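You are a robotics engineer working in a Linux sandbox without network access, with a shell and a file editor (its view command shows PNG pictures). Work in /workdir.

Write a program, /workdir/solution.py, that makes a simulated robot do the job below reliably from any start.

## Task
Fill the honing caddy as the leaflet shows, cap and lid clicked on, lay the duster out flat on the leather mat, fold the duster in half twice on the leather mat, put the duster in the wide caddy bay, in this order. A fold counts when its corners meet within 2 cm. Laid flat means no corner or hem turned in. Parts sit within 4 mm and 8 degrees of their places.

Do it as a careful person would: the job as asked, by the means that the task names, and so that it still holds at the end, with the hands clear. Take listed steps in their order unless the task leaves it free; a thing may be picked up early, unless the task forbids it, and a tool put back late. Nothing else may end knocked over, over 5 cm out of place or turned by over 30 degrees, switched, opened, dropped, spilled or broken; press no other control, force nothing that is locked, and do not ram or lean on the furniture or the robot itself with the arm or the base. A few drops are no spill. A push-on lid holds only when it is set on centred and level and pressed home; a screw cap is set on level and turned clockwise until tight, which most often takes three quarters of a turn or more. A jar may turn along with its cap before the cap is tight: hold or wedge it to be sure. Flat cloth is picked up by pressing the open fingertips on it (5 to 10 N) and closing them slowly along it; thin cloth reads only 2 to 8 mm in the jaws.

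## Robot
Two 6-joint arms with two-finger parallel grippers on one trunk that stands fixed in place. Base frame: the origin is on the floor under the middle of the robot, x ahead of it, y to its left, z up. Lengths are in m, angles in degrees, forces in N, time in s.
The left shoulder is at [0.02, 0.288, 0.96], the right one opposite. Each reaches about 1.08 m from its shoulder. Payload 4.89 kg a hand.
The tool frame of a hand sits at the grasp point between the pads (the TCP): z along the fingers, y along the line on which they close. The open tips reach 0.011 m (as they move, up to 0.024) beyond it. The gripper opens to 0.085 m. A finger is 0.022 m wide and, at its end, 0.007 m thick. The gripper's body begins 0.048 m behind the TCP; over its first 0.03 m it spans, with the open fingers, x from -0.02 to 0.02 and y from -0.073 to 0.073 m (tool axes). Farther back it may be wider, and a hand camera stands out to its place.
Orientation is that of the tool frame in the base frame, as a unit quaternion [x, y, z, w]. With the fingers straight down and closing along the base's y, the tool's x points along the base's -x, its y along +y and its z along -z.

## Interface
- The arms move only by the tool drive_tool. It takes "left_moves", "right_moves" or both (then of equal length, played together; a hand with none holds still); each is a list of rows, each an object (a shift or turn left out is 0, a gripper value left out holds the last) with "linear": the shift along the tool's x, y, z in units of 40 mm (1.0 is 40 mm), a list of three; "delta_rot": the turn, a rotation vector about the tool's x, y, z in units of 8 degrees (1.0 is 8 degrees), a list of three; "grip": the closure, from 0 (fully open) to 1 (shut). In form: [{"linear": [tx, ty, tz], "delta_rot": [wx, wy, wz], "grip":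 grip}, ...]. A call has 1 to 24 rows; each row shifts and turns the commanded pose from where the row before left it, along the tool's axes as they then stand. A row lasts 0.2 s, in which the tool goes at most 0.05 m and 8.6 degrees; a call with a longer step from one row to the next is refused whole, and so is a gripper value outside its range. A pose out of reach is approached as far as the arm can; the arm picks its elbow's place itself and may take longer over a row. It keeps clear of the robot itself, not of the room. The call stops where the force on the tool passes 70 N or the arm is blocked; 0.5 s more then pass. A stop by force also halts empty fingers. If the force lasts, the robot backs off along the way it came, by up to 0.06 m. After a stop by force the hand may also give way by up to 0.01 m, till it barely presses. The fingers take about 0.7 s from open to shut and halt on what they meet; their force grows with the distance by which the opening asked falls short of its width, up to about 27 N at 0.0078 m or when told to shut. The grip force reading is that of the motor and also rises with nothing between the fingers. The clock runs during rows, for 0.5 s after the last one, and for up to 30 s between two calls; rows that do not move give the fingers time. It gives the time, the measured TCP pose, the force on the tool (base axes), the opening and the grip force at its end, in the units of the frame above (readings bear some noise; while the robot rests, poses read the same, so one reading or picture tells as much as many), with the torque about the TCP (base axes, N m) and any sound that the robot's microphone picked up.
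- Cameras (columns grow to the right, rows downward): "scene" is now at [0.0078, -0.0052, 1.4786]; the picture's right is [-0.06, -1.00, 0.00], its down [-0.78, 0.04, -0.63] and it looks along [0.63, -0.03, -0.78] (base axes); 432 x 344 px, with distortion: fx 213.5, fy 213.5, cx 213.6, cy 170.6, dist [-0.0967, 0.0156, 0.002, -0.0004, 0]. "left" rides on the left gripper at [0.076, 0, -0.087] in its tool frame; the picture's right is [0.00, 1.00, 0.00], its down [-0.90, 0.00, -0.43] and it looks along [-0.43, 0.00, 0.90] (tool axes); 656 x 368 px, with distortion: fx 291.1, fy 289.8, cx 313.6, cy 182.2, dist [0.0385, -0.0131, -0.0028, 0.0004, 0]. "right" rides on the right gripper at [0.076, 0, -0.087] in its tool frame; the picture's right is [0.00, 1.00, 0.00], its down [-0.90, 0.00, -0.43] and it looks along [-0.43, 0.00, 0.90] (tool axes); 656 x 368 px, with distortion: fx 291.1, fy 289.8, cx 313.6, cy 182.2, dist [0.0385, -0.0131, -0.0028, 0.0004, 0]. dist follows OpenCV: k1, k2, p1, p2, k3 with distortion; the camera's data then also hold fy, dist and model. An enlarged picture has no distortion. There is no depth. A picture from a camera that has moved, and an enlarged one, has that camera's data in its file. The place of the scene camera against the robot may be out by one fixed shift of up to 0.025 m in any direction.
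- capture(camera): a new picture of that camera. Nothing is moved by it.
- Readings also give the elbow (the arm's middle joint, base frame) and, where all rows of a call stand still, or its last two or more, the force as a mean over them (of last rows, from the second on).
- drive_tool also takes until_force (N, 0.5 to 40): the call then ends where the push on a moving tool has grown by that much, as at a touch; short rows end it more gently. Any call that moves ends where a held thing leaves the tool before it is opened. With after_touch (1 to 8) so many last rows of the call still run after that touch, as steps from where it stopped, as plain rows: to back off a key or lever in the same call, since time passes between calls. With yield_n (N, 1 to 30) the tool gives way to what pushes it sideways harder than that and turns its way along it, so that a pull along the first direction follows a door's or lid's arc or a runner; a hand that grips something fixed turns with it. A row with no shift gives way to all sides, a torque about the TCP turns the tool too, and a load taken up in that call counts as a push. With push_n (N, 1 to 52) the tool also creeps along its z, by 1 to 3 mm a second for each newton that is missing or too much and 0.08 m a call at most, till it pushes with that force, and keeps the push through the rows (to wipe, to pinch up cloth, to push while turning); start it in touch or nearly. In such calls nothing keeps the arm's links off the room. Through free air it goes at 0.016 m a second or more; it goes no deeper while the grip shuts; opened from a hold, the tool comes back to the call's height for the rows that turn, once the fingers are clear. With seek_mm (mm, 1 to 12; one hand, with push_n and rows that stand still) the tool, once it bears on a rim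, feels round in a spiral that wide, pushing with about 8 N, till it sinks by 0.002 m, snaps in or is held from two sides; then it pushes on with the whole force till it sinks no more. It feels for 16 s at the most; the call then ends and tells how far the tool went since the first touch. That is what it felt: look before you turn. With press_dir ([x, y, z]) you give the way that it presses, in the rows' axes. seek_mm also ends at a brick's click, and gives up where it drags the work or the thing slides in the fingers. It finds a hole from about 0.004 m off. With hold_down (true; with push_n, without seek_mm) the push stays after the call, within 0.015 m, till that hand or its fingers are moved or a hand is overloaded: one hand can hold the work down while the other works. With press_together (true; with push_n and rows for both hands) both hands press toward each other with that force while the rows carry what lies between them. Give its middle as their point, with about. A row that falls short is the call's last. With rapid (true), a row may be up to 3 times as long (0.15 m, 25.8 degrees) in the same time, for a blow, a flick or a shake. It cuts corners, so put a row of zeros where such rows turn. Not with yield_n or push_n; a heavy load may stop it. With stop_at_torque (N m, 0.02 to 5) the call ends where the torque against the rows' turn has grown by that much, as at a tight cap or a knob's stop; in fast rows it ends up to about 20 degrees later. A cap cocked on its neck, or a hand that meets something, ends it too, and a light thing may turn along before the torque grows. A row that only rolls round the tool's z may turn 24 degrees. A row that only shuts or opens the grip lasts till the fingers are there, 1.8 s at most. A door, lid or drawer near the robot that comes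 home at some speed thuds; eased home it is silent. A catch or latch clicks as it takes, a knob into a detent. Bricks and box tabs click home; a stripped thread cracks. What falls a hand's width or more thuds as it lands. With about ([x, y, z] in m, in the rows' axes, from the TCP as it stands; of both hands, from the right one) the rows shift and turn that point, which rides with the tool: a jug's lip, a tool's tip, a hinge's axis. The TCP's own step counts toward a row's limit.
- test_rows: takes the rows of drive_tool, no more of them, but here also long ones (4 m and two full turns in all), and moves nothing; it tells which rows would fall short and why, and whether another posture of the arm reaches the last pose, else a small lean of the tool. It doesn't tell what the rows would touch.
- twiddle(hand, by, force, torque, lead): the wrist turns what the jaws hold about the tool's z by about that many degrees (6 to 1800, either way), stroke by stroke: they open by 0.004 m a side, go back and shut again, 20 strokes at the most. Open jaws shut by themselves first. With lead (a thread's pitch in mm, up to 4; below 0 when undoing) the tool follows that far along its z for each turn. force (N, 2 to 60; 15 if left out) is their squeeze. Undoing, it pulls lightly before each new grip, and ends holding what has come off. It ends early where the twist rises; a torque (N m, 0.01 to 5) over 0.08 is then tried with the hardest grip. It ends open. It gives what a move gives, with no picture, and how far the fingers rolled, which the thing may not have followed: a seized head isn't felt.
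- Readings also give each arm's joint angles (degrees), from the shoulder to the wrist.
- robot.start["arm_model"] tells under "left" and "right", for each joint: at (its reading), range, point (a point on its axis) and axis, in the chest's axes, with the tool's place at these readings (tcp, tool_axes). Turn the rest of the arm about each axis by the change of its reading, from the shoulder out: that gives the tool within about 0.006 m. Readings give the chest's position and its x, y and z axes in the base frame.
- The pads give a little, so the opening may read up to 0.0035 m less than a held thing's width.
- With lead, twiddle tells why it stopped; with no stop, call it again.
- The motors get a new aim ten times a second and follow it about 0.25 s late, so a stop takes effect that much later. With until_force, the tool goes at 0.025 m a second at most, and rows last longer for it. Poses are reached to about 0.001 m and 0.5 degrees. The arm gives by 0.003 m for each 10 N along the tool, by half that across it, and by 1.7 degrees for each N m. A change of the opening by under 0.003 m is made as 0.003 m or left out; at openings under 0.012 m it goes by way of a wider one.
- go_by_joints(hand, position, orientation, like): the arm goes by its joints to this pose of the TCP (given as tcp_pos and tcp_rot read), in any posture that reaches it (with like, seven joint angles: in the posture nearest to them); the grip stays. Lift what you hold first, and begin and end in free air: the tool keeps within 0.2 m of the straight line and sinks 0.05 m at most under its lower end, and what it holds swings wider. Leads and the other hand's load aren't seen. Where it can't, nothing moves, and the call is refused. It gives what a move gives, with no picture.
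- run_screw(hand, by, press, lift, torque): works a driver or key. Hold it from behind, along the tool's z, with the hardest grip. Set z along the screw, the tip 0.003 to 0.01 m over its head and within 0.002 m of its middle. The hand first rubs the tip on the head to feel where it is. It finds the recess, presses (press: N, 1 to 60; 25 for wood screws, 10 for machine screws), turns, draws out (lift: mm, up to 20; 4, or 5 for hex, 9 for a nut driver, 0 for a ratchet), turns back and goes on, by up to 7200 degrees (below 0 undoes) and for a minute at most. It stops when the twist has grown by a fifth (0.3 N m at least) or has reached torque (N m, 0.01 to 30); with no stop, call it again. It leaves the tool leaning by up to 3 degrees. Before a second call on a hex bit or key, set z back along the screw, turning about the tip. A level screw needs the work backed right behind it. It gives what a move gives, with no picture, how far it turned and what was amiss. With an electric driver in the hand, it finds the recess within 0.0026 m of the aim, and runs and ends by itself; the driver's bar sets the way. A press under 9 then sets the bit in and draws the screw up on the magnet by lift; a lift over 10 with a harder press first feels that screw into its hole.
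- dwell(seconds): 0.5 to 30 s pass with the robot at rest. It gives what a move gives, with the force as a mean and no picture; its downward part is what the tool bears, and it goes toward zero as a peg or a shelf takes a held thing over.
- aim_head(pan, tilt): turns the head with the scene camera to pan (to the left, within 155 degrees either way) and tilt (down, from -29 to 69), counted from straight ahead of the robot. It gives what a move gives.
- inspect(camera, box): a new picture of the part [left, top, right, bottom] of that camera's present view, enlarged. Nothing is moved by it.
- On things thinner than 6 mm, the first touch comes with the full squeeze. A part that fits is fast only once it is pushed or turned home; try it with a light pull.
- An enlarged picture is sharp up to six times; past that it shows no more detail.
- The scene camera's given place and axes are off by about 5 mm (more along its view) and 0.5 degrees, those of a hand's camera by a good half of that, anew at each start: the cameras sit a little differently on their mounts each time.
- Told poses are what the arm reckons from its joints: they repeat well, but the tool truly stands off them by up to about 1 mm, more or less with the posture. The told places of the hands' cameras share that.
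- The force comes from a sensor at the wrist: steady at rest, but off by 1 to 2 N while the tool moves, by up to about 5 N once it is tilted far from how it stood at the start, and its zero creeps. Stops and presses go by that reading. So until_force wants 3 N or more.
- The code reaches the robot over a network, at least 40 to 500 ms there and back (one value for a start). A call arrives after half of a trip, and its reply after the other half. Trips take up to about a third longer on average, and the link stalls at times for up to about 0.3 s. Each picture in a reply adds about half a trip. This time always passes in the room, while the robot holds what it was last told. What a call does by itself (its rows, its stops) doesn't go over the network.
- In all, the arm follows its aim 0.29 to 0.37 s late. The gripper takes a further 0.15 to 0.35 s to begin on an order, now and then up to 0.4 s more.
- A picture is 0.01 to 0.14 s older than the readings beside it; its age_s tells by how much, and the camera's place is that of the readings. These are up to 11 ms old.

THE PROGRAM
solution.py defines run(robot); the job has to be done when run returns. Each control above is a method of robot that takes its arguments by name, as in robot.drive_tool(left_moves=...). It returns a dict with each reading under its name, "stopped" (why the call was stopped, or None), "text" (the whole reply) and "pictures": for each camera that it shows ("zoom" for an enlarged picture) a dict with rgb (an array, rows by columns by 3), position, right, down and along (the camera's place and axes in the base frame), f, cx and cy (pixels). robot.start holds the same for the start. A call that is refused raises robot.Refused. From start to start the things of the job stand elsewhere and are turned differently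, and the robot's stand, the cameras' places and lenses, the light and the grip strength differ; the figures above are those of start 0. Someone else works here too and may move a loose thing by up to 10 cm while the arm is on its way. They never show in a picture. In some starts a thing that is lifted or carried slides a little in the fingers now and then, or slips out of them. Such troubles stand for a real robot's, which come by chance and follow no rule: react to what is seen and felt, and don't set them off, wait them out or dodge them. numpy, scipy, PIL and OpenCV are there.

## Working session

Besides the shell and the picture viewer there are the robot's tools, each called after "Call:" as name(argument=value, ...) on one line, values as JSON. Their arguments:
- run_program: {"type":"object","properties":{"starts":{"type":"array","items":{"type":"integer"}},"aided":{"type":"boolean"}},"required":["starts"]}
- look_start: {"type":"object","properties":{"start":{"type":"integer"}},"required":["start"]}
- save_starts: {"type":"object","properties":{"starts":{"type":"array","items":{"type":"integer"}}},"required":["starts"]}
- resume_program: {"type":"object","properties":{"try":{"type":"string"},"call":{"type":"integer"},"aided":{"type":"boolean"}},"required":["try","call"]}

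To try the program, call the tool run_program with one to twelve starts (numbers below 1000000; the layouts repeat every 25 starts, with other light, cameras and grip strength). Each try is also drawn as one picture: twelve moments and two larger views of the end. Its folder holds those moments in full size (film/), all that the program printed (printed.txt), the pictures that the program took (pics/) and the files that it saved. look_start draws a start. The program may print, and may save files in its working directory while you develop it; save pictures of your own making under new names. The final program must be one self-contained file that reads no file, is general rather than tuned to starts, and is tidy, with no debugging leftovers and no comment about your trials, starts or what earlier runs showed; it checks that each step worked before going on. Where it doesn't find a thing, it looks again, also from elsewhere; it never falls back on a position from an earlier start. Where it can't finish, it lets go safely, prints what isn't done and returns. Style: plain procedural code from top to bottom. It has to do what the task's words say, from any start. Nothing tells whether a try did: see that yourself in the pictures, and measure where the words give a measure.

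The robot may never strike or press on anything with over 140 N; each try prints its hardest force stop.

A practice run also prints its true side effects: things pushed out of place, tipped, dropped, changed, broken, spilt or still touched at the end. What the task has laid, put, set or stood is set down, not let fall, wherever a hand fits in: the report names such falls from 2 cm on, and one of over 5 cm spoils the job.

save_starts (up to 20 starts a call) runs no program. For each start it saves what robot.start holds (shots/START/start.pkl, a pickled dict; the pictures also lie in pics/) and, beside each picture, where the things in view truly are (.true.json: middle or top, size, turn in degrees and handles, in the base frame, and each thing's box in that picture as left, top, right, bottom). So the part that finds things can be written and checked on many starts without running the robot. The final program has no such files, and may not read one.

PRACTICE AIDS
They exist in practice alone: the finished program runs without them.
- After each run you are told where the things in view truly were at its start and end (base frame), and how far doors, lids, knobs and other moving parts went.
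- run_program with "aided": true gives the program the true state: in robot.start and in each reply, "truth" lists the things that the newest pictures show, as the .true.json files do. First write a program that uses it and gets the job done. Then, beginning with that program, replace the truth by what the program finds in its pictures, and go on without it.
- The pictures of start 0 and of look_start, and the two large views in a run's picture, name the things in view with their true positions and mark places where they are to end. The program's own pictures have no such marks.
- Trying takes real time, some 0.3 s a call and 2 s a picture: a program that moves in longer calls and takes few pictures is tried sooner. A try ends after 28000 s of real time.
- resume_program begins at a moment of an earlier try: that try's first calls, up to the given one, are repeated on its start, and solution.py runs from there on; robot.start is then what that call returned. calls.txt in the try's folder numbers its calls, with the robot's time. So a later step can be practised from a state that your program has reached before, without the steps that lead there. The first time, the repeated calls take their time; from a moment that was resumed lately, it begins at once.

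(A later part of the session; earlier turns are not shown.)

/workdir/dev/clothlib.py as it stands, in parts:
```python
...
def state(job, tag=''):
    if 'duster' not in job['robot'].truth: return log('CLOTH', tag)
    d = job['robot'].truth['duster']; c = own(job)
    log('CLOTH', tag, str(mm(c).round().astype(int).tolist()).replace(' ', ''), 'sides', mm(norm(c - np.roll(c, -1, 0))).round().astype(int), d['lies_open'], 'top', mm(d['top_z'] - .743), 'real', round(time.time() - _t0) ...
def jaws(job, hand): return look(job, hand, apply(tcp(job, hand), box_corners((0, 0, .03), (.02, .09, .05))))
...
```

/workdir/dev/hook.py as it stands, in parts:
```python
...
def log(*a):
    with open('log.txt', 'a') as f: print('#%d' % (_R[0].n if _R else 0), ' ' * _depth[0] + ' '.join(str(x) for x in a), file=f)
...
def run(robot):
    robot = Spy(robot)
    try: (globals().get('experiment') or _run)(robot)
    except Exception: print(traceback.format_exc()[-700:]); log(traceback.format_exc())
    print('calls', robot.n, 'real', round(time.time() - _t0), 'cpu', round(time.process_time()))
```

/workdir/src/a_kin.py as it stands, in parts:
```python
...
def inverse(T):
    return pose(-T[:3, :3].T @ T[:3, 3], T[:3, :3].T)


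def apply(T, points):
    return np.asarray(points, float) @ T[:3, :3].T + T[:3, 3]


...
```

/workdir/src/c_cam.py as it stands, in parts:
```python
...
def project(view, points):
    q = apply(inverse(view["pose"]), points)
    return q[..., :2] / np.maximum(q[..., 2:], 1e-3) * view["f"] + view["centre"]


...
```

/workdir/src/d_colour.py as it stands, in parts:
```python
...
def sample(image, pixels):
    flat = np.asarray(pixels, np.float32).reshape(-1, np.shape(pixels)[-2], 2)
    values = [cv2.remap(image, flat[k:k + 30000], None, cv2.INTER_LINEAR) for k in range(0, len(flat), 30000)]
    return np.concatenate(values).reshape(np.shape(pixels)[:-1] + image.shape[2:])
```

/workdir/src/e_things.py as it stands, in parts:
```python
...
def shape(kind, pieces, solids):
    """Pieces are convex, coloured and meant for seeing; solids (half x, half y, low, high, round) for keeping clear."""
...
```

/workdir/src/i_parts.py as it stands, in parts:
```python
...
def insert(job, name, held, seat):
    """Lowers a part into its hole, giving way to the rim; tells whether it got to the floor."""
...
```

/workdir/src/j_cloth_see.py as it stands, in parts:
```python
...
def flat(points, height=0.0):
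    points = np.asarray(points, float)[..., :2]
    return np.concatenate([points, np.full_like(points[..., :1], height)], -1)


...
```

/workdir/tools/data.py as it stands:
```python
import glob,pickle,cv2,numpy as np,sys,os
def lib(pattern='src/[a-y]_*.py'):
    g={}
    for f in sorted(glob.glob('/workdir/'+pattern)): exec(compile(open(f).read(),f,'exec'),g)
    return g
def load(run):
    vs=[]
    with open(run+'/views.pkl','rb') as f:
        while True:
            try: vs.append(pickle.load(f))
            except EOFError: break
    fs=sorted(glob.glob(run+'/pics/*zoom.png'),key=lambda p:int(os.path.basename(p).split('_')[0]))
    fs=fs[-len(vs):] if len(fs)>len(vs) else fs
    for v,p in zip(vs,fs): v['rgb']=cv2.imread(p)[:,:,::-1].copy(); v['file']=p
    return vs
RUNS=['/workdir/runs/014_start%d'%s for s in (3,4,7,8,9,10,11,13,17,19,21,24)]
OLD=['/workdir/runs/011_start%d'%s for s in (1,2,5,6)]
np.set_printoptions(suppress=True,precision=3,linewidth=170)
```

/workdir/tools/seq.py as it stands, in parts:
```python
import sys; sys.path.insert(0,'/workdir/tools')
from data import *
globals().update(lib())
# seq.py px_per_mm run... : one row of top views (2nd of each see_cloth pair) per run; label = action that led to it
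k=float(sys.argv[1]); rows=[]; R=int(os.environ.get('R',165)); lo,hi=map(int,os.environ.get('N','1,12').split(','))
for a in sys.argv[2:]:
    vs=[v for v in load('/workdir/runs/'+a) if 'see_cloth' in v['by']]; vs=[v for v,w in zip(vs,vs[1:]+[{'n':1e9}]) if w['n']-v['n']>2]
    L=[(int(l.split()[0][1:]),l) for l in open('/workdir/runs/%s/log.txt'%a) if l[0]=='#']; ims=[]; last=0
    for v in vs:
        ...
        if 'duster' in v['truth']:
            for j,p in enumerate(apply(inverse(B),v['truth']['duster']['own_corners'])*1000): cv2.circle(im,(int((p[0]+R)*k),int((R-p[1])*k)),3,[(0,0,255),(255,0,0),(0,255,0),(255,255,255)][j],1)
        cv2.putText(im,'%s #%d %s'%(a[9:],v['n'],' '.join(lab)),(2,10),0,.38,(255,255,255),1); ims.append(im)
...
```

Call:
run_program(starts=[0,2,3,4,5,6,7,8,9,10,11,13], aided=true)

```text
start 0: the program ran to its end; ended at 535 s after 269 calls; force stops 0; side effects: none; picture: runs/043_start0/film.png
truly, at the start (base frame, m): honing caddy middle [0.845, -0.231, 0.755], turned -42.0 degrees; coarse bench stone middle [0.736, -0.326, 0.761], turned -47.0 degrees; coarse slip stone middle [0.796, -0.433, 0.746], turned 0.0 degrees; medium bench stone middle [0.613, -0.2, 0.761], turned -38.0 degrees; medium slip stone middle [0.698, -0.377, 0.746], turned -135.0 degrees; fine bench stone middle [0.939, -0.603, 0.761], turned -161.0 degrees; fine slip stone middle [0.623, -0.312, 0.746], turned -135.0 degrees; brass wire brush middle [0.87, -0.542, 0.746], turned -129.0 degrees; honing oil bottle middle [1.028, -0.412, 0.79], turned 98.0 degrees; polishing paste pot middle [1.102, -0.459, 0.764], turned 71.0 degrees; nozzle cap middle [0.577, -0.114, 0.754], turned -62.0 degrees; paste pot lid middle [0.487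, -0.163, 0.746], turned 53.0 degrees; duster middle [0.421, -0.048, 0.754], its own corners [[0.529, -0.089, 0.749], [0.482, -0.117, 0.744], [0.306, -0.001, 0.741], [0.477, 0.046, 0.741]], 41% lying open; leather mat top [0.651, 0.092, 0.743], turned -45.0 degrees; wide caddy bay top [0.79, -0.182, 0.748], turned -42.0 degrees
truly, at the end (base frame, m): honing caddy middle [0.845, -0.231, 0.755], turned -42.0 degrees; coarse bench stone middle [0.736, -0.326, 0.761], turned -47.0 degrees; medium bench stone middle [0.613, -0.2, 0.761], turned -38.0 degrees; medium slip stone middle [0.698, -0.377, 0.746], turned -135.0 degrees; fine slip stone middle [0.623, -0.312, 0.746], turned -135.0 degrees; brass wire brush middle [0.87, -0.542, 0.746], turned -129.0 degrees; honing oil bottle middle [1.028, -0.412, 0.79], turned 98.0 degrees; polishing paste pot middle [1.102, -0.459, 0.764], turned 71.0 degrees; nozzle cap middle [0.577, -0.114, 0.754], turned -62.0 degrees; paste pot lid middle [0.487, -0.163, 0.746], turned 53.0 degrees; duster middle [0.783, -0.174, 0.763], its own corners [[0.815, -0.2, 0.768], [0.745, -0.099, 0.75], [0.824, -0.083, 0.749], [0.818, -0.233, 0.798]], 25% lying open; leather mat top [0.651, 0.092, 0.743], turned -45.0 degrees; wide caddy bay top [0.79, -0.182, 0.748], turned -42.0 degrees; honing caddy leaflet middle [1.039, -0.093, 0.873], turned -45.0 degrees
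calls 269 real 1504 cpu 22

start 2: the program ran to its end; ended at 470 s after 240 calls; force stops 0; side effects: none; picture: runs/043_start2/film.png
truly, at the start (base frame, m): honing caddy middle [0.893, -0.218, 0.755], turned 134.0 degrees; coarse bench stone middle [0.785, -0.323, 0.761], turned -52.0 degrees; coarse slip stone middle [0.838, -0.469, 0.746], turned 0.0 degrees; medium bench stone middle [0.552, -0.223, 0.761], turned -42.0 degrees; medium slip stone middle [0.759, -0.384, 0.746], turned 0.0 degrees; fine bench stone middle [0.711, -0.392, 0.761], turned -48.0 degrees; fine slip stone middle [0.647, -0.116, 0.746], turned 45.0 degrees; brass wire brush middle [0.976, -0.434, 0.746], turned -125.0 degrees; honing oil bottle middle [1.073, -0.441, 0.79], turned 107.0 degrees; polishing paste pot middle [1.023, -0.535, 0.764], turned -127.0 degrees; nozzle cap middle [0.58, -0.086, 0.754], turned 7.0 degrees; paste pot lid middle [0.683, -0.234, 0.746], turned -64.0 degrees; duster middle [0.473, -0.036, 0.758], its own corners [[0.577, -0.062, 0.754], [0.516, -0.1, 0.75], [0.368, 0.012, 0.741], [0.538, 0.022, 0.741]], 35% lying open; leather mat top [0.686, 0.127, 0.743], turned -45.0 degrees; wide caddy bay top [0.944, -0.271, 0.748], turned 134.0 degrees
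truly, at the end (base frame, m): honing caddy middle [0.893, -0.218, 0.755], turned 134.0 degrees; coarse bench stone middle [0.785, -0.323, 0.761], turned -52.0 degrees; medium bench stone middle [0.552, -0.223, 0.761], turned -42.0 degrees; fine slip stone middle [0.647, -0.116, 0.746], turned 45.0 degrees; nozzle cap middle [0.58, -0.086, 0.754], turned 7.0 degrees; paste pot lid middle [0.683, -0.234, 0.746], turned -64.0 degrees; duster middle [0.678, 0.132, 0.748], its own corners [[0.522, 0.117, 0.744], [0.676, 0.293, 0.75], [0.847, 0.137, 0.747], [0.665, -0.03, 0.745]], 85% lying open; leather mat top [0.686, 0.127, 0.743], turned -45.0 degrees; wide caddy bay top [0.944, -0.271, 0.748], turned 134.0 degrees
calls 240 real 1635 cpu 22

start 3: the program ran to its end; ended at 465 s after 208 calls; force stops 0; side effects: none; picture: runs/043_start3/film.png
truly, at the start (base frame, m): honing caddy middle [0.903, -0.193, 0.755], turned -47.0 degrees; coarse bench stone middle [0.779, -0.276, 0.761], turned -46.0 degrees; coarse slip stone middle [0.856, -0.391, 0.746], turned 0.0 degrees; medium bench stone middle [0.69, -0.197, 0.761], turned -41.0 degrees; medium slip stone middle [0.752, -0.324, 0.746], turned -135.0 degrees; fine bench stone middle [0.873, -0.358, 0.761], turned -46.0 degrees; fine slip stone middle [0.663, -0.233, 0.746], turned 0.0 degrees; brass wire brush middle [0.96, -0.434, 0.746], turned -139.0 degrees; honing oil bottle middle [1.024, -0.451, 0.79], turned 156.0 degrees; polishing paste pot middle [1.1, -0.368, 0.764], turned -112.0 degrees; nozzle cap middle [0.669, -0.046, 0.754], turned -24.0 degrees; paste pot lid middle [0.584, -0.115, 0.746], turned -23.0 degrees; duster middle [0.492, 0.023, 0.754], its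 own corners [[0.6, -0.018, 0.749], [0.553, -0.046, 0.744], [0.377, 0.07, 0.741], [0.547, 0.117, 0.741]], 41% lying open; leather mat top [0.721, 0.163, 0.743], turned -45.0 degrees; wide caddy bay top [0.853, -0.139, 0.748], turned -47.0 degrees
truly, at the end (base frame, m): honing caddy middle [0.902, -0.193, 0.755], turned -47.0 degrees; coarse bench stone middle [0.779, -0.276, 0.761], turned -46.0 degrees; coarse slip stone middle [0.856, -0.391, 0.746], turned 0.0 degrees; medium bench stone middle [0.69, -0.197, 0.761], turned -41.0 degrees; medium slip stone middle [0.752, -0.324, 0.746], turned -135.0 degrees; fine bench stone middle [0.873, -0.358, 0.761], turned -46.0 degrees; fine slip stone middle [0.663, -0.233, 0.746], turned 0.0 degrees; brass wire brush middle [0.96, -0.434, 0.746], turned -139.0 degrees; honing oil bottle middle [1.024, -0.451, 0.79], turned 156.0 degrees; polishing paste pot middle [1.1, -0.368, 0.764], turned -112.0 degrees; nozzle cap middle [0.669, -0.046, 0.754], turned -24.0 degrees; paste pot lid middle [0.584, -0.115, 0.746], turned -23.0 degrees; duster middle [0.845, -0.144, 0.757], its own corners [[0.917, -0.156, 0.749], [0.921, -0.122, 0.75], [0.931, -0.122, 0.749], [0.914, -0.137, 0.754]], 26% lying open; leather mat top [0.721, 0.163, 0.743], turned -45.0 degrees; wide caddy bay top [0.851, -0.14, 0.748], turned -47.0 degrees; honing caddy leaflet middle [1.083, -0.026, 0.873], turned -41.0 degrees
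calls 208 real 1338 cpu 17

start 4: the program ran to its end; ended at 517 s after 231 calls; force stops 0; side effects: none; picture: runs/043_start4/film.png
truly, at the start (base frame, m): honing caddy middle [0.825, -0.261, 0.755], turned -42.0 degrees; coarse bench stone middle [0.746, -0.381, 0.761], turned -38.0 degrees; coarse slip stone middle [0.807, -0.495, 0.746], turned -135.0 degrees; medium bench stone middle [0.622, -0.268, 0.761], turned -38.0 degrees; medium slip stone middle [0.707, -0.426, 0.746], turned 0.0 degrees; fine bench stone middle [1.006, -0.477, 0.761], turned -74.0 degrees; fine slip stone middle [0.564, -0.292, 0.746], turned -135.0 degrees; brass wire brush middle [0.905, -0.528, 0.746], turned -145.0 degrees; honing oil bottle middle [1.024, -0.37, 0.79], turned -45.0 degrees; polishing paste pot middle [1.096, -0.403, 0.764], turned -76.0 degrees; nozzle cap middle [0.583, -0.111, 0.754], turned -167.0 degrees; paste pot lid middle [0.495, -0.175, 0.746], turned -115.0 degrees; duster middle [0.407, -0.077, 0.755], its own corners [[0.514, -0.102, 0.752], [0.467, -0.132, 0.746], [0.295, -0.036, 0.741], [0.454, 0.014, 0.741]], 39% lying open; leather mat top [0.651, 0.092, 0.743], turned -45.0 degrees; wide caddy bay top [0.771, -0.211, 0.748], turned -42.0 degrees
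truly, at the end (base frame, m): honing caddy middle [0.825, -0.261, 0.755], turned -42.0 degrees; coarse bench stone middle [0.746, -0.381, 0.761], turned -38.0 degrees; medium bench stone middle [0.622, -0.268, 0.761], turned -38.0 degrees; medium slip stone middle [0.707, -0.426, 0.746], turned 0.0 degrees; fine bench stone middle [1.006, -0.477, 0.761], turned -74.0 degrees; fine slip stone middle [0.564, -0.292, 0.746], turned -135.0 degrees; brass wire brush middle [0.905, -0.528, 0.746], turned -145.0 degrees; honing oil bottle middle [1.024, -0.37, 0.79], turned -45.0 degrees; polishing paste pot middle [1.096, -0.403, 0.764], turned -76.0 degrees; nozzle cap middle [0.583, -0.111, 0.754], turned -167.0 degrees; paste pot lid middle [0.495, -0.175, 0.746], turned -115.0 degrees; duster middle [0.777, -0.209, 0.758], its own corners [[0.843, -0.23, 0.749], [0.832, -0.22, 0.749], [0.841, -0.22, 0.749], [0.858, -0.191, 0.752]], 25% lying open; leather mat top [0.651, 0.092, 0.743], turned -45.0 degrees; wide caddy bay top [0.77, -0.211, 0.748], turned -42.0 degrees; honing caddy leaflet middle [1.039, -0.132, 0.873], turned -45.0 degrees
calls 231 real 1480 cpu 19

start 5: the program ran to its end; ended at 623 s after 316 calls; force stops 0; side effects: none; picture: runs/043_start5/film.png
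truly, at the start (base frame, m): honing caddy middle [0.891, -0.177, 0.755], turned -45.0 degrees; coarse bench stone middle [0.6, -0.198, 0.761], turned -45.0 degrees; coarse slip stone middle [0.853, -0.433, 0.746], turned -135.0 degrees; medium bench stone middle [0.735, -0.227, 0.761], turned -35.0 degrees; medium slip stone middle [0.747, -0.297, 0.746], turned -135.0 degrees; fine bench stone middle [0.855, -0.341, 0.761], turned 148.0 degrees; fine slip stone middle [0.667, -0.216, 0.746], turned 0.0 degrees; brass wire brush middle [0.987, -0.439, 0.746], turned -137.0 degrees; honing oil bottle middle [1.122, -0.276, 0.79], turned 79.0 degrees; polishing paste pot middle [1.053, -0.34, 0.764], turned 85.0 degrees; nozzle cap middle [0.64, -0.042, 0.754], turned 143.0 degrees; paste pot lid middle [0.579, -0.082, 0.746], turned 148.0 degrees; duster middle [0.474, 0.017, 0.757], its own corners [[0.582, -0.002, 0.752], [0.532, -0.042, 0.741], [0.353, 0.046, 0.741], [0.514, 0.104, 0.741]], 35% lying open; leather mat top [0.721, 0.162, 0.743], turned -45.0 degrees; wide caddy bay top [0.839, -0.125, 0.748], turned -45.0 degrees
truly, at the end (base frame, m): honing caddy middle [0.89, -0.177, 0.755], turned -45.0 degrees; coarse bench stone middle [0.6, -0.198, 0.761], turned -45.0 degrees; medium bench stone middle [0.735, -0.227, 0.761], turned -35.0 degrees; medium slip stone middle [0.747, -0.297, 0.746], turned -135.0 degrees; fine bench stone middle [0.855, -0.341, 0.761], turned 148.0 degrees; fine slip stone middle [0.667, -0.216, 0.746], turned 0.0 degrees; brass wire brush middle [0.987, -0.439, 0.746], turned -137.0 degrees; honing oil bottle middle [1.122, -0.276, 0.79], turned 79.0 degrees; polishing paste pot middle [1.053, -0.34, 0.764], turned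 85.0 degrees; nozzle cap middle [0.64, -0.042, 0.754], turned 143.0 degrees; paste pot lid middle [0.579, -0.082, 0.746], turned 148.0 degrees; duster middle [0.832, -0.129, 0.76], its own corners [[0.911, -0.08, 0.749], [0.891, -0.109, 0.757], [0.901, -0.144, 0.749], [0.913, -0.121, 0.749]], 26% lying open; leather mat top [0.721, 0.162, 0.743], turned -45.0 degrees; wide caddy bay top [0.838, -0.125, 0.748], turned -45.0 degrees; honing caddy leaflet middle [1.109, -0.022, 0.873], turned -45.0 degrees
calls 316 real 1858 cpu 19

start 6: the program ran to its end; ended at 426 s after 190 calls; force stops 0; side effects: none; picture: runs/043_start6/film.png
truly, at the start (base frame, m): honing caddy middle [0.94, -0.265, 0.755], turned -42.0 degrees; coarse bench stone middle [0.849, -0.389, 0.761], turned -62.0 degrees; coarse slip stone middle [0.885, -0.526, 0.746], turned 0.0 degrees; medium bench stone middle [0.744, -0.276, 0.761], turned -53.0 degrees; medium slip stone middle [0.777, -0.383, 0.746], turned 0.0 degrees; fine bench stone middle [0.935, -0.498, 0.761], turned -47.0 degrees; fine slip stone middle [0.701, -0.308, 0.746], turned 0.0 degrees; brass wire brush middle [0.988, -0.559, 0.746], turned -131.0 degrees; honing oil bottle middle [1.109, -0.476, 0.79], turned -30.0 degrees; polishing paste pot middle [1.034, -0.594, 0.764], turned 10.0 degrees; nozzle cap middle [0.637, -0.275, 0.754], turned 168.0 degrees; paste pot lid middle [0.649, -0.204, 0.746], turned -51.0 degrees; duster middle [0.521, -0.1, 0.753], its own corners [[0.63, -0.142, 0.75], [0.582, -0.17, 0.741], [0.42, -0.059, 0.741], [0.558, 0.022, 0.741]], 46% lying open; leather mat top [0.757, 0.057, 0.743], turned -45.0 degrees; wide caddy bay top [0.885, -0.216, 0.748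], turned -42.0 degrees
truly, at the end (base frame, m): honing caddy middle [0.94, -0.265, 0.755], turned -42.0 degrees; coarse bench stone middle [0.849, -0.389, 0.761], turned -62.0 degrees; medium bench stone middle [0.744, -0.276, 0.761], turned -53.0 degrees; medium slip stone middle [0.777, -0.383, 0.746], turned 0.0 degrees; fine bench stone middle [0.935, -0.498, 0.761], turned -47.0 degrees; fine slip stone middle [0.701, -0.308, 0.746], turned 0.0 degrees; brass wire brush middle [0.988, -0.559, 0.746], turned -131.0 degrees; honing oil bottle middle [1.109, -0.476, 0.79], turned -30.0 degrees; polishing paste pot middle [1.034, -0.594, 0.764], turned 10.0 degrees; nozzle cap middle [0.637, -0.275, 0.754], turned 168.0 degrees; paste pot lid middle [0.649, -0.204, 0.746], turned -51.0 degrees; duster middle [0.885, -0.21, 0.761], its own corners [[0.942, -0.23, 0.754], [0.958, -0.211, 0.749], [0.966, -0.187, 0.752], [0.959, -0.207, 0.759]], 24% lying open; leather mat top [0.757, 0.057, 0.743], turned -45.0 degrees; wide caddy bay top [0.885, -0.216, 0.748], turned -42.0 degrees; honing caddy leaflet middle [1.145, -0.128, 0.873], turned -45.0 degrees
calls 190 real 1079 cpu 16

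start 7: the program ran to its end; ended at 394 s after 205 calls; force stops 0; side effects: none; picture: runs/043_start7/film.png
truly, at the start (base frame, m): honing caddy middle [0.82, -0.248, 0.755], turned -45.0 degrees; coarse bench stone middle [0.715, -0.364, 0.761], turned 139.0 degrees; coarse slip stone middle [0.827, -0.453, 0.746], turned 0.0 degrees; medium bench stone middle [0.625, -0.253, 0.761], turned -45.0 degrees; medium slip stone middle [0.675, -0.413, 0.746], turned 0.0 degrees; fine bench stone middle [1.03, -0.47, 0.761], turned -110.0 degrees; fine slip stone middle [0.581, -0.275, 0.746], turned -135.0 degrees; brass wire brush middle [0.964, -0.428, 0.746], turned -114.0 degrees; honing oil bottle middle [0.928, -0.566, 0.79], turned 1.0 degrees; polishing paste pot middle [1.078, -0.358, 0.764], turned 71.0 degrees; nozzle cap middle [0.489, -0.133, 0.754], turned 66.0 degrees; paste pot lid middle [0.564, -0.153, 0.746], turned -6.0 degrees; duster middle [0.391, -0.041, 0.755], its own corners [[0.502, -0.069, 0.749], [0.451, -0.095, 0.743], [0.271, -0.013, 0.741], [0.428, 0.066, 0.741]], 42% lying open; leather mat top [0.651, 0.092, 0.743], turned -45.0 degrees; wide caddy bay top [0.768, -0.196, 0.748], turned -45.0 degrees
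truly, at the end (base frame, m): honing caddy middle [0.82, -0.248, 0.755], turned -45.0 degrees; coarse bench stone middle [0.715, -0.364, 0.761], turned 139.0 degrees; coarse slip stone middle [0.827, -0.453, 0.746], turned 0.0 degrees; medium bench stone middle [0.625, -0.253, 0.761], turned -45.0 degrees; medium slip stone middle [0.675, -0.413, 0.746], turned 0.0 degrees; fine bench stone middle [1.03, -0.47, 0.761], turned -110.0 degrees; fine slip stone middle [0.581, -0.275, 0.746], turned -135.0 degrees; brass wire brush middle [0.964, -0.428, 0.746], turned -114.0 degrees; honing oil bottle middle [0.928, -0.566, 0.79], turned 1.0 degrees; polishing paste pot middle [1.078, -0.358, 0.764], turned 71.0 degrees; nozzle cap middle [0.489, -0.133, 0.754], turned 66.0 degrees; paste pot lid middle [0.564, -0.153, 0.746], turned -6.0 degrees; duster middle [0.645, 0.067, 0.747], its own corners [[0.509, 0.08, 0.744], [0.636, 0.231, 0.745], [0.819, 0.069, 0.744], [0.65, -0.086, 0.744]], 83% lying open; leather mat top [0.651, 0.092, 0.743], turned -45.0 degrees; wide caddy bay top [0.768, -0.196, 0.748], turned -45.0 degrees
calls 205 real 1004 cpu 18

start 8: the program ran to its end; ended at 580 s after 260 calls; force stops 0; side effects: none; picture: runs/043_start8/film.png
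truly, at the start (base frame, m): honing caddy middle [0.818, -0.24, 0.755], turned -45.0 degrees; coarse bench stone middle [0.735, -0.384, 0.761], turned -43.0 degrees; coarse slip stone middle [0.831, -0.477, 0.746], turned 0.0 degrees; medium bench stone middle [0.576, -0.134, 0.761], turned -111.0 degrees; medium slip stone middle [0.701, -0.432, 0.746], turned 45.0 degrees; fine bench stone middle [0.784, -0.54, 0.761], turned -48.0 degrees; fine slip stone middle [0.625, -0.262, 0.746], turned 0.0 degrees; brass wire brush middle [0.948, -0.444, 0.746], turned -134.0 degrees; honing oil bottle middle [1.019, -0.524, 0.79], turned 46.0 degrees; polishing paste pot middle [1.086, -0.441, 0.764], turned -119.0 degrees; nozzle cap middle [0.675, -0.309, 0.754], turned -111.0 degrees; paste pot lid middle [0.535, -0.237, 0.746], turned 152.0 degrees; duster middle [0.387, -0.039, 0.754], its own corners [[0.498, -0.07, 0.752], [0.438, -0.119, 0.741], [0.253, -0.055, 0.729], [0.415, 0.081, 0.741]], 45% lying open; leather mat top [0.651, 0.092, 0.743], turned -45.0 degrees; wide caddy bay top [0.766, -0.188, 0.748], turned -45.0 degrees
truly, at the end (base frame, m): honing caddy middle [0.816, -0.241, 0.755], turned -44.0 degrees; coarse bench stone middle [0.735, -0.384, 0.761], turned -43.0 degrees; medium bench stone middle [0.576, -0.134, 0.761], turned -111.0 degrees; medium slip stone middle [0.701, -0.432, 0.746], turned 45.0 degrees; fine slip stone middle [0.625, -0.262, 0.746], turned 0.0 degrees; brass wire brush middle [0.948, -0.444, 0.746], turned -134.0 degrees; honing oil bottle middle [1.019, -0.524, 0.79], turned 46.0 degrees; polishing paste pot middle [1.086, -0.441, 0.764], turned -119.0 degrees; nozzle cap middle [0.675, -0.309, 0.754], turned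 -111.0 degrees; paste pot lid middle [0.535, -0.237, 0.746], turned 152.0 degrees; duster middle [0.753, -0.178, 0.758], its own corners [[0.835, -0.173, 0.749], [0.809, -0.192, 0.749], [0.808, -0.143, 0.749], [0.825, -0.147, 0.749]], 25% lying open; leather mat top [0.651, 0.092, 0.743], turned -45.0 degrees; wide caddy bay top [0.764, -0.189, 0.748], turned -44.0 degrees; honing caddy leaflet middle [1.016, -0.112, 0.873], turned -48.0 degrees
calls 260 real 1584 cpu 20

start 9: the program ran to its end; ended at 489 s after 248 calls; force stops 0; side effects: none; picture: runs/043_start9/film.png
truly, at the start (base frame, m): honing caddy middle [0.888, -0.176, 0.755], turned -44.0 degrees; coarse bench stone middle [0.791, -0.298, 0.761], turned -46.0 degrees; coarse slip stone middle [0.889, -0.381, 0.746], turned 0.0 degrees; medium bench stone middle [0.698, -0.178, 0.761], turned -51.0 degrees; medium slip stone middle [0.765, -0.32, 0.746], turned 0.0 degrees; fine bench stone middle [0.833, -0.446, 0.761], turned -52.0 degrees; fine slip stone middle [0.624, -0.195, 0.746], turned 0.0 degrees; brass wire brush middle [1.023, -0.418, 0.746], turned -139.0 degrees; honing oil bottle middle [1.13, -0.387, 0.79], turned 33.0 degrees; polishing paste pot middle [1.067, -0.471, 0.764], turned -176.0 degrees; nozzle cap middle [0.634, -0.04, 0.754], turned -16.0 degrees; paste pot lid middle [0.606, -0.097, 0.746], turned -143.0 degrees; duster middle [0.466, 0.028, 0.755], its own corners [[0.573, 0.006, 0.75], [0.531, -0.033, 0.743], [0.359, 0.069, 0.741], [0.514, 0.134, 0.741]], 43% lying open; leather mat top [0.721, 0.162, 0.743], turned -45.0 degrees; wide caddy bay top [0.836, -0.125, 0.748], turned -44.0 degrees
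truly, at the end (base frame, m): honing caddy middle [0.888, -0.176, 0.755], turned -44.0 degrees; coarse bench stone middle [0.791, -0.298, 0.761], turned -46.0 degrees; coarse slip stone middle [0.889, -0.381, 0.746], turned 0.0 degrees; medium bench stone middle [0.697, -0.178, 0.761], turned -51.0 degrees; medium slip stone middle [0.765, -0.32, 0.746], turned 0.0 degrees; fine bench stone middle [0.833, -0.446, 0.761], turned -52.0 degrees; fine slip stone middle [0.624, -0.195, 0.746], turned 0.0 degrees; brass wire brush middle [1.023, -0.418, 0.746], turned -139.0 degrees; honing oil bottle middle [1.13, -0.387, 0.79], turned 33.0 degrees; polishing paste pot middle [1.067, -0.471, 0.764], turned -176.0 degrees; nozzle cap middle [0.634, -0.04, 0.754], turned -16.0 degrees; paste pot lid middle [0.606, -0.097, 0.746], turned -143.0 degrees; duster middle [0.823, -0.117, 0.76], its own corners [[0.906, -0.115, 0.749], [0.866, -0.129, 0.75], [0.9, -0.101, 0.749], [0.872, -0.082, 0.748]], 25% lying open; leather mat top [0.721, 0.162, 0.743], turned -45.0 degrees; wide caddy bay top [0.836, -0.125, 0.748], turned -44.0 degrees; honing caddy leaflet middle [1.08, -0.037, 0.873], turned -42.0 degrees
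calls 248 real 1368 cpu 18

start 10: the program ran to its end; ended at 431 s after 213 calls; force stops 0; side effects: none; picture: runs/043_start10/film.png
truly, at the start (base frame, m): honing caddy middle [0.912, -0.152, 0.755], turned -48.0 degrees; coarse bench stone middle [0.754, -0.349, 0.761], turned 136.0 degrees; coarse slip stone middle [0.862, -0.406, 0.746], turned 0.0 degrees; medium bench stone middle [0.694, -0.152, 0.761], turned -38.0 degrees; medium slip stone middle [0.746, -0.277, 0.746], turned -135.0 degrees; fine bench stone middle [0.85, -0.306, 0.761], turned -54.0 degrees; fine slip stone middle [0.648, -0.177, 0.746], turned -135.0 degrees; brass wire brush middle [0.972, -0.424, 0.746], turned -128.0 degrees; honing oil bottle middle [1.111, -0.344, 0.79], turned -124.0 degrees; polishing paste pot middle [0.997, -0.515, 0.764], turned -168.0 degrees; nozzle cap middle [0.691, -0.227, 0.754], turned 119.0 degrees; paste pot lid middle [0.605, -0.086, 0.746], turned 0.0 degrees; duster middle [0.47, 0.04, 0.755], its own corners [[0.567, -0.025, 0.754], [0.504, -0.042, 0.75], [0.339, 0.075, 0.741], [0.518, 0.16, 0.744]], 47% lying open; leather mat top [0.721, 0.162, 0.743], turned -45.0 degrees; wide caddy bay top [0.863, -0.097, 0.748], turned -48.0 degrees
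truly, at the end (base frame, m): honing caddy middle [0.912, -0.152, 0.755], turned -48.0 degrees; coarse bench stone middle [0.754, -0.349, 0.761], turned 136.0 degrees; coarse slip stone middle [0.862, -0.406, 0.746], turned 0.0 degrees; medium bench stone middle [0.694, -0.152, 0.761], turned -38.0 degrees; medium slip stone middle [0.746, -0.277, 0.746], turned -135.0 degrees; fine bench stone middle [0.85, -0.306, 0.761], turned -54.0 degrees; fine slip stone middle [0.648, -0.177, 0.746], turned -135.0 degrees; brass wire brush middle [0.972, -0.424, 0.746], turned -128.0 degrees; honing oil bottle middle [1.111, -0.344, 0.79], turned -124.0 degrees; polishing paste pot middle [0.997, -0.515, 0.764], turned -168.0 degrees; nozzle cap middle [0.691, -0.227, 0.754], turned 119.0 degrees; paste pot lid middle [0.605, -0.086, 0.746], turned 0.0 degrees; duster middle [0.845, -0.092, 0.761], its own corners [[0.938, -0.139, 0.758], [0.859, -0.018, 0.749], [0.878, -0.052, 0.76], [0.898, -0.122, 0.756]], 29% lying open; leather mat top [0.721, 0.162, 0.743], turned -45.0 degrees; wide caddy bay top [0.863, -0.097, 0.748], turned -48.0 degrees; honing caddy leaflet middle [1.109, -0.022, 0.873], turned -45.0 degrees
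calls 213 real 1186 cpu 17

start 11: the program ran to its end; ended at 328 s after 145 calls; force stops 0; side effects: none; picture: runs/043_start11/film.png
truly, at the start (base frame, m): honing caddy middle [0.821, -0.231, 0.755], turned -49.0 degrees; coarse bench stone middle [0.493, -0.235, 0.761], turned -40.0 degrees; coarse slip stone middle [0.815, -0.481, 0.746], turned -135.0 degrees; medium bench stone middle [0.658, -0.284, 0.761], turned -31.0 degrees; medium slip stone middle [0.701, -0.416, 0.746], turned -135.0 degrees; fine bench stone middle [0.748, -0.381, 0.761], turned -60.0 degrees; fine slip stone middle [0.608, -0.299, 0.746], turned 0.0 degrees; brass wire brush middle [0.898, -0.546, 0.746], turned -152.0 degrees; honing oil bottle middle [0.984, -0.411, 0.79], turned 106.0 degrees; polishing paste pot middle [1.078, -0.456, 0.764], turned 125.0 degrees; nozzle cap middle [0.617, -0.135, 0.754], turned -137.0 degrees; paste pot lid middle [0.533, -0.185, 0.746], turned 18.0 degrees; duster middle [0.415, -0.044, 0.756], its own corners [[0.51, -0.093, 0.754], [0.453, -0.107, 0.746], [0.275, -0.004, 0.742], [0.494, 0.047, 0.744]], 44% lying open; leather mat top [0.651, 0.092, 0.743], turned -45.0 degrees; wide caddy bay top [0.772, -0.176, 0.748], turned -49.0 degrees
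truly, at the end (base frame, m): honing caddy middle [0.819, -0.232, 0.755], turned -48.0 degrees; coarse bench stone middle [0.493, -0.235, 0.761], turned -40.0 degrees; coarse slip stone middle [0.815, -0.481, 0.746], turned -135.0 degrees; medium bench stone middle [0.658, -0.284, 0.761], turned -31.0 degrees; medium slip stone middle [0.701, -0.416, 0.746], turned -135.0 degrees; fine bench stone middle [0.748, -0.381, 0.761], turned -60.0 degrees; fine slip stone middle [0.608, -0.299, 0.746], turned 0.0 degrees; brass wire brush middle [0.898, -0.546, 0.746], turned -152.0 degrees; honing oil bottle middle [0.984, -0.411, 0.79], turned 106.0 degrees; polishing paste pot middle [1.078, -0.456, 0.764], turned 125.0 degrees; nozzle cap middle [0.617, -0.135, 0.754], turned -137.0 degrees; paste pot lid middle [0.533, -0.185, 0.746], turned 18.0 degrees; duster middle [0.772, -0.177, 0.757], its own corners [[0.822, -0.187, 0.749], [0.841, -0.161, 0.753], [0.846, -0.204, 0.765], [0.81, -0.181, 0.749]], 27% lying open; leather mat top [0.651, 0.092, 0.743], turned -45.0 degrees; wide caddy bay top [0.77, -0.177, 0.748], turned -48.0 degrees; honing caddy leaflet middle [1.027, -0.101, 0.873], turned -44.0 degrees
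calls 145 real 903 cpu 14

start 13: the program ran to its end; ended at 621 s after 301 calls; force stops 0; side effects: none; picture: runs/043_start13/film.png
truly, at the start (base frame, m): honing caddy middle [0.832, -0.305, 0.755], turned -46.0 degrees; coarse bench stone middle [0.728, -0.406, 0.761], turned -35.0 degrees; coarse slip stone middle [0.78, -0.553, 0.746], turned 0.0 degrees; medium bench stone middle [0.619, -0.315, 0.761], turned -62.0 degrees; medium slip stone middle [0.697, -0.487, 0.746], turned -135.0 degrees; fine bench stone middle [0.929, -0.658, 0.761], turned 23.0 degrees; fine slip stone middle [0.592, -0.369, 0.746], turned 0.0 degrees; brass wire brush middle [0.856, -0.595, 0.746], turned -150.0 degrees; honing oil bottle middle [1.01, -0.445, 0.79], turned 79.0 degrees; polishing paste pot middle [1.114, -0.439, 0.764], turned 141.0 degrees; nozzle cap middle [0.544, -0.188, 0.754], turned -105.0 degrees; paste pot lid middle [0.472, -0.234, 0.746], turned -147.0 degrees; duster middle [0.411, -0.122, 0.756], its own corners [[0.515, -0.157, 0.741], [0.457, -0.202, 0.744], [0.289, -0.079, 0.741], [0.465, -0.052, 0.741]], 37% lying open; leather mat top [0.651, 0.021, 0.743], turned -45.0 degrees; wide caddy bay top [0.781, -0.252, 0.748], turned -46.0 degrees
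truly, at the end (base frame, m): honing caddy middle [0.832, -0.305, 0.755], turned -46.0 degrees; coarse bench stone middle [0.728, -0.406, 0.761], turned -35.0 degrees; coarse slip stone middle [0.78, -0.553, 0.746], turned 0.0 degrees; medium bench stone middle [0.619, -0.315, 0.761], turned -62.0 degrees; medium slip stone middle [0.697, -0.487, 0.746], turned -135.0 degrees; fine bench stone middle [0.929, -0.658, 0.761], turned 23.0 degrees; fine slip stone middle [0.592, -0.369, 0.746], turned 0.0 degrees; brass wire brush middle [0.856, -0.595, 0.746], turned -150.0 degrees; honing oil bottle middle [1.01, -0.445, 0.79], turned 79.0 degrees; polishing paste pot middle [1.114, -0.439, 0.764], turned 141.0 degrees; nozzle cap middle [0.544, -0.188, 0.754], turned -105.0 degrees; paste pot lid middle [0.472, -0.234, 0.746], turned -147.0 degrees; duster middle [0.653, 0.013, 0.747], its own corners [[0.653, -0.158, 0.747], [0.501, 0.009, 0.752], [0.666, 0.179, 0.744], [0.735, 0.065, 0.744]], 82% lying open; leather mat top [0.651, 0.021, 0.743], turned -45.0 degrees; wide caddy bay top [0.781, -0.252, 0.748], turned -46.0 degrees
calls 301 real 2178 cpu 29
```

```bash
cd /workdir; for s in 0 2 3 4 5 6 7 8 9 10 11 13; do echo "$s: $(grep -E 'CLOTH (XY|layers)' runs/043_start$s/log.txt | sed 's/.*CLOTH//; s/XY//' | tr -s ' ' | tr '\n' ' ')"; done; grep -h '!!' runs/043*/log.txt | grep -v ': touch$' | sed 's/.*!!//' | cut -c1-70 | sort | uniq -c | sort -rn | head; N=1,10 python tools/seq.py .6 043_start{0,2,3,4,5,6}
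```

```text
0:  layers 0 1 2 3  fold1 [ 4 239 6 242 237 245]  fold2 [66 48 79 37 42 98]  stowed [123 81 150 33 117 153] 
2: 
3:  layers 0 1 2 3  fold1 [ 4 241 11 237 245 233]  fold2 [20 9 35 18 16 38]  drawn [28 16 32 11 42 16]  stowed [34 10 23 19 37 17] 
4:  layers 1 2 3 0  fold1 [239 9 243 7 248 235]  fold2 [17 18 2 10 12 17]  drawn [ 9 18 2 7 9 16]  stowed [15 9 34 42 10 39] 
5:  layers 2 3 0 1  fold1 [ 15 245 24 236 255 227]  drawn [ 15 241 15 238 251 228]  drawn [ 12 239 15 238 251 226]  fold2 [40 17 15 21 34 27]  drawn [36 7 21 25 42 16]  stowed [35 36 26 41 65 25] 
6:  layers 0 1 2 3  fold1 [ 4 242 2 245 246 241]  fold2 [ 2 17 22 8 18 10]  stowed [25 25 21 29 49 4] 
7: 
8:  layers 1 2 3 0  fold1 [243 2 243 1 244 241]  fold2 [25 32 41 15 55 16]  drawn [19 61 40 6 45 25]  stowed [32 49 18 28 40 48] 
9:  layers 1 2 3 0  fold1 [241 6 249 4 245 245]  fold2 [41 20 46 19 28 60]  drawn [11 19 17 23 8 32]  stowed [42 44 34 47 15 47] 
10:  layers 0 1 2 3  fold1 [ 18 245 20 240 250 235]  fold2 [181 51 116 39 134 156]  stowed [144 39 73 44 106 111] 
11:  layers 3 0 1 2  fold1 [243 15 245 17 258 230]  fold2 [ 9 38 9 42 33 46]  drawn [14 33 21 43 22 54]  stowed [32 43 43 13 29 37] 
13: 
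      3  stopped in row 2 (left hand): the held thing left the tool
      2  stopped in row 7 (left hand): the held thing left the tool
      2  stopped in row 5 (right hand): the held thing left the tool
      2  stopped in row 4 (right hand): the held thing left the tool
      2  stopped in row 4 (left hand): the held thing left the tool
      2  stopped in row 2 (right hand): the held thing left the tool
      1  travel failed right [613.8 -78.8 828.5]
      1  travel failed left [ 330.  360. 1030.]
      1  stopped in row 8 (left hand): the held thing left the tool
      1  stopped in row 7 (right hand): the held thing left the tool
```

View /workdir/pics/m1.png

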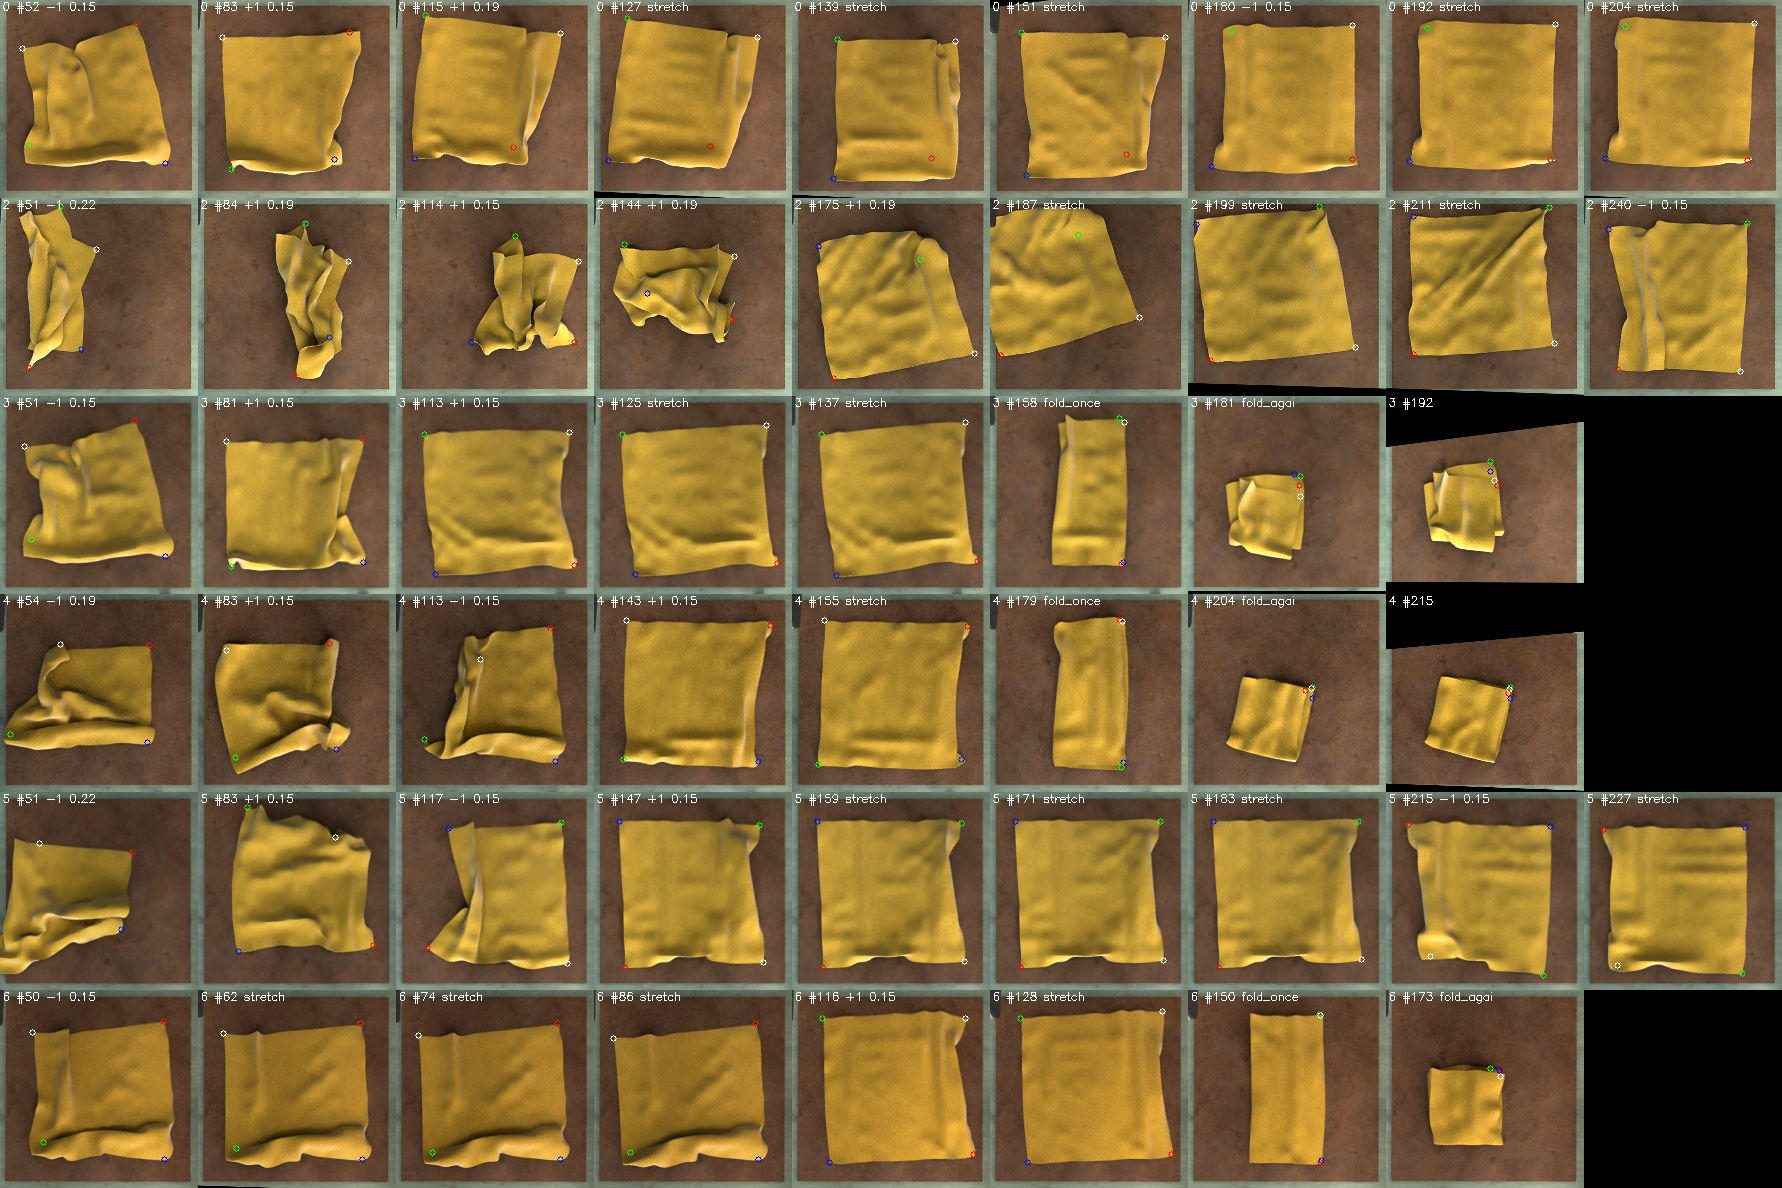

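```bash
cd /workdir && N=1,10 python tools/seq.py .6 043_start{7,8,9,10,11,13}; cp pics/m1.png pics/m2.png; cat > tools/f2.py <<'E'
import sys; sys.path.insert(0,'/workdir/tools')
from data import *
globals().update(lib())
# f2.py first last H run... : all pictures between two traced steps, top views rectified
first,last,H=sys.argv[1],sys.argv[2],int(sys.argv[3]); rows=[]
for a in sys.argv[4:]:
    L=[(int(l.split()[0][1:]),l) for l in open('/workdir/runs/%s/log.txt'%a) if l[0]=='#']
    n0=[n for n,l in L if first in l]; n1=[n for n,l in L if last in l] or [1e9]
    if not n0: continue
    vs=load('/workdir/runs/'+a); ims=[]
    for v,w in zip(vs,vs[1:]+[{'n':1e9,'by':[]}]):
        if not n0[0]<=v['n']<=n1[0]+int(os.environ.get('X',0)): continue
        if 'see_cloth' in v['by']:
            if w['n']-v['n']<=2 and 'see_cloth' in w['by']: continue
            B=v['job']['bench']; t=v['truth']['duster']; m=apply(inverse(B),t['centre'])*1000; R=135 if t['lies_open']>.38 else 85; k=H/2/R
            g=flat(np.dstack(np.meshgrid(m[0]+np.linspace(-R,R,H),m[1]+np.linspace(R,-R,H)))/1000,.008)
            im=sample(v['rgb'].astype(np.float32),project(v,apply(B,g)))[:,:,::-1]; im=np.clip(im*215/np.percentile(im[...,2],97),0,255).astype(np.uint8).copy()
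            for j,p in enumerate(apply(inverse(B),t['own_corners'])*1000-m): cv2.circle(im,(int((p[0]+R)*k),int((R-p[1])*k)),3,[(0,0,255),(255,0,0),(0,255,0),(255,255,255)][j],1)
        else:
            im=v['rgb'][:,:,::-1]; c=(im.shape[1]-int(im.shape[0]*1.25))//2; im=cv2.resize(im[:,max(c,0):im.shape[1]-max(c,0)],(int(H*1.25),H),interpolation=cv2.INTER_AREA)
        cv2.putText(im,'%s #%d'%(a[9:],v['n']),(2,10),0,.38,(255,255,255),1); ims.append(im)
    rows.append(np.hstack(ims))
W=max(r.shape[1] for r in rows); rows=[np.pad(r,((0,0),(0,W-r.shape[1]),(0,0))) for r in rows]; c=max(1,1950//W)
while len(rows)%c: rows.append(0*rows[0])
cv2.imwrite('/workdir/pics/m1.png',np.vstack([np.hstack(rows[k:k+c]) for k in range(0,len(rows),c)]))
E
X=2 python tools/f2.py '> fold_again' 'XY fold2' 190 043_start{0,3,4,5,6,8,9,10,11}
```

```text
(no output)
```

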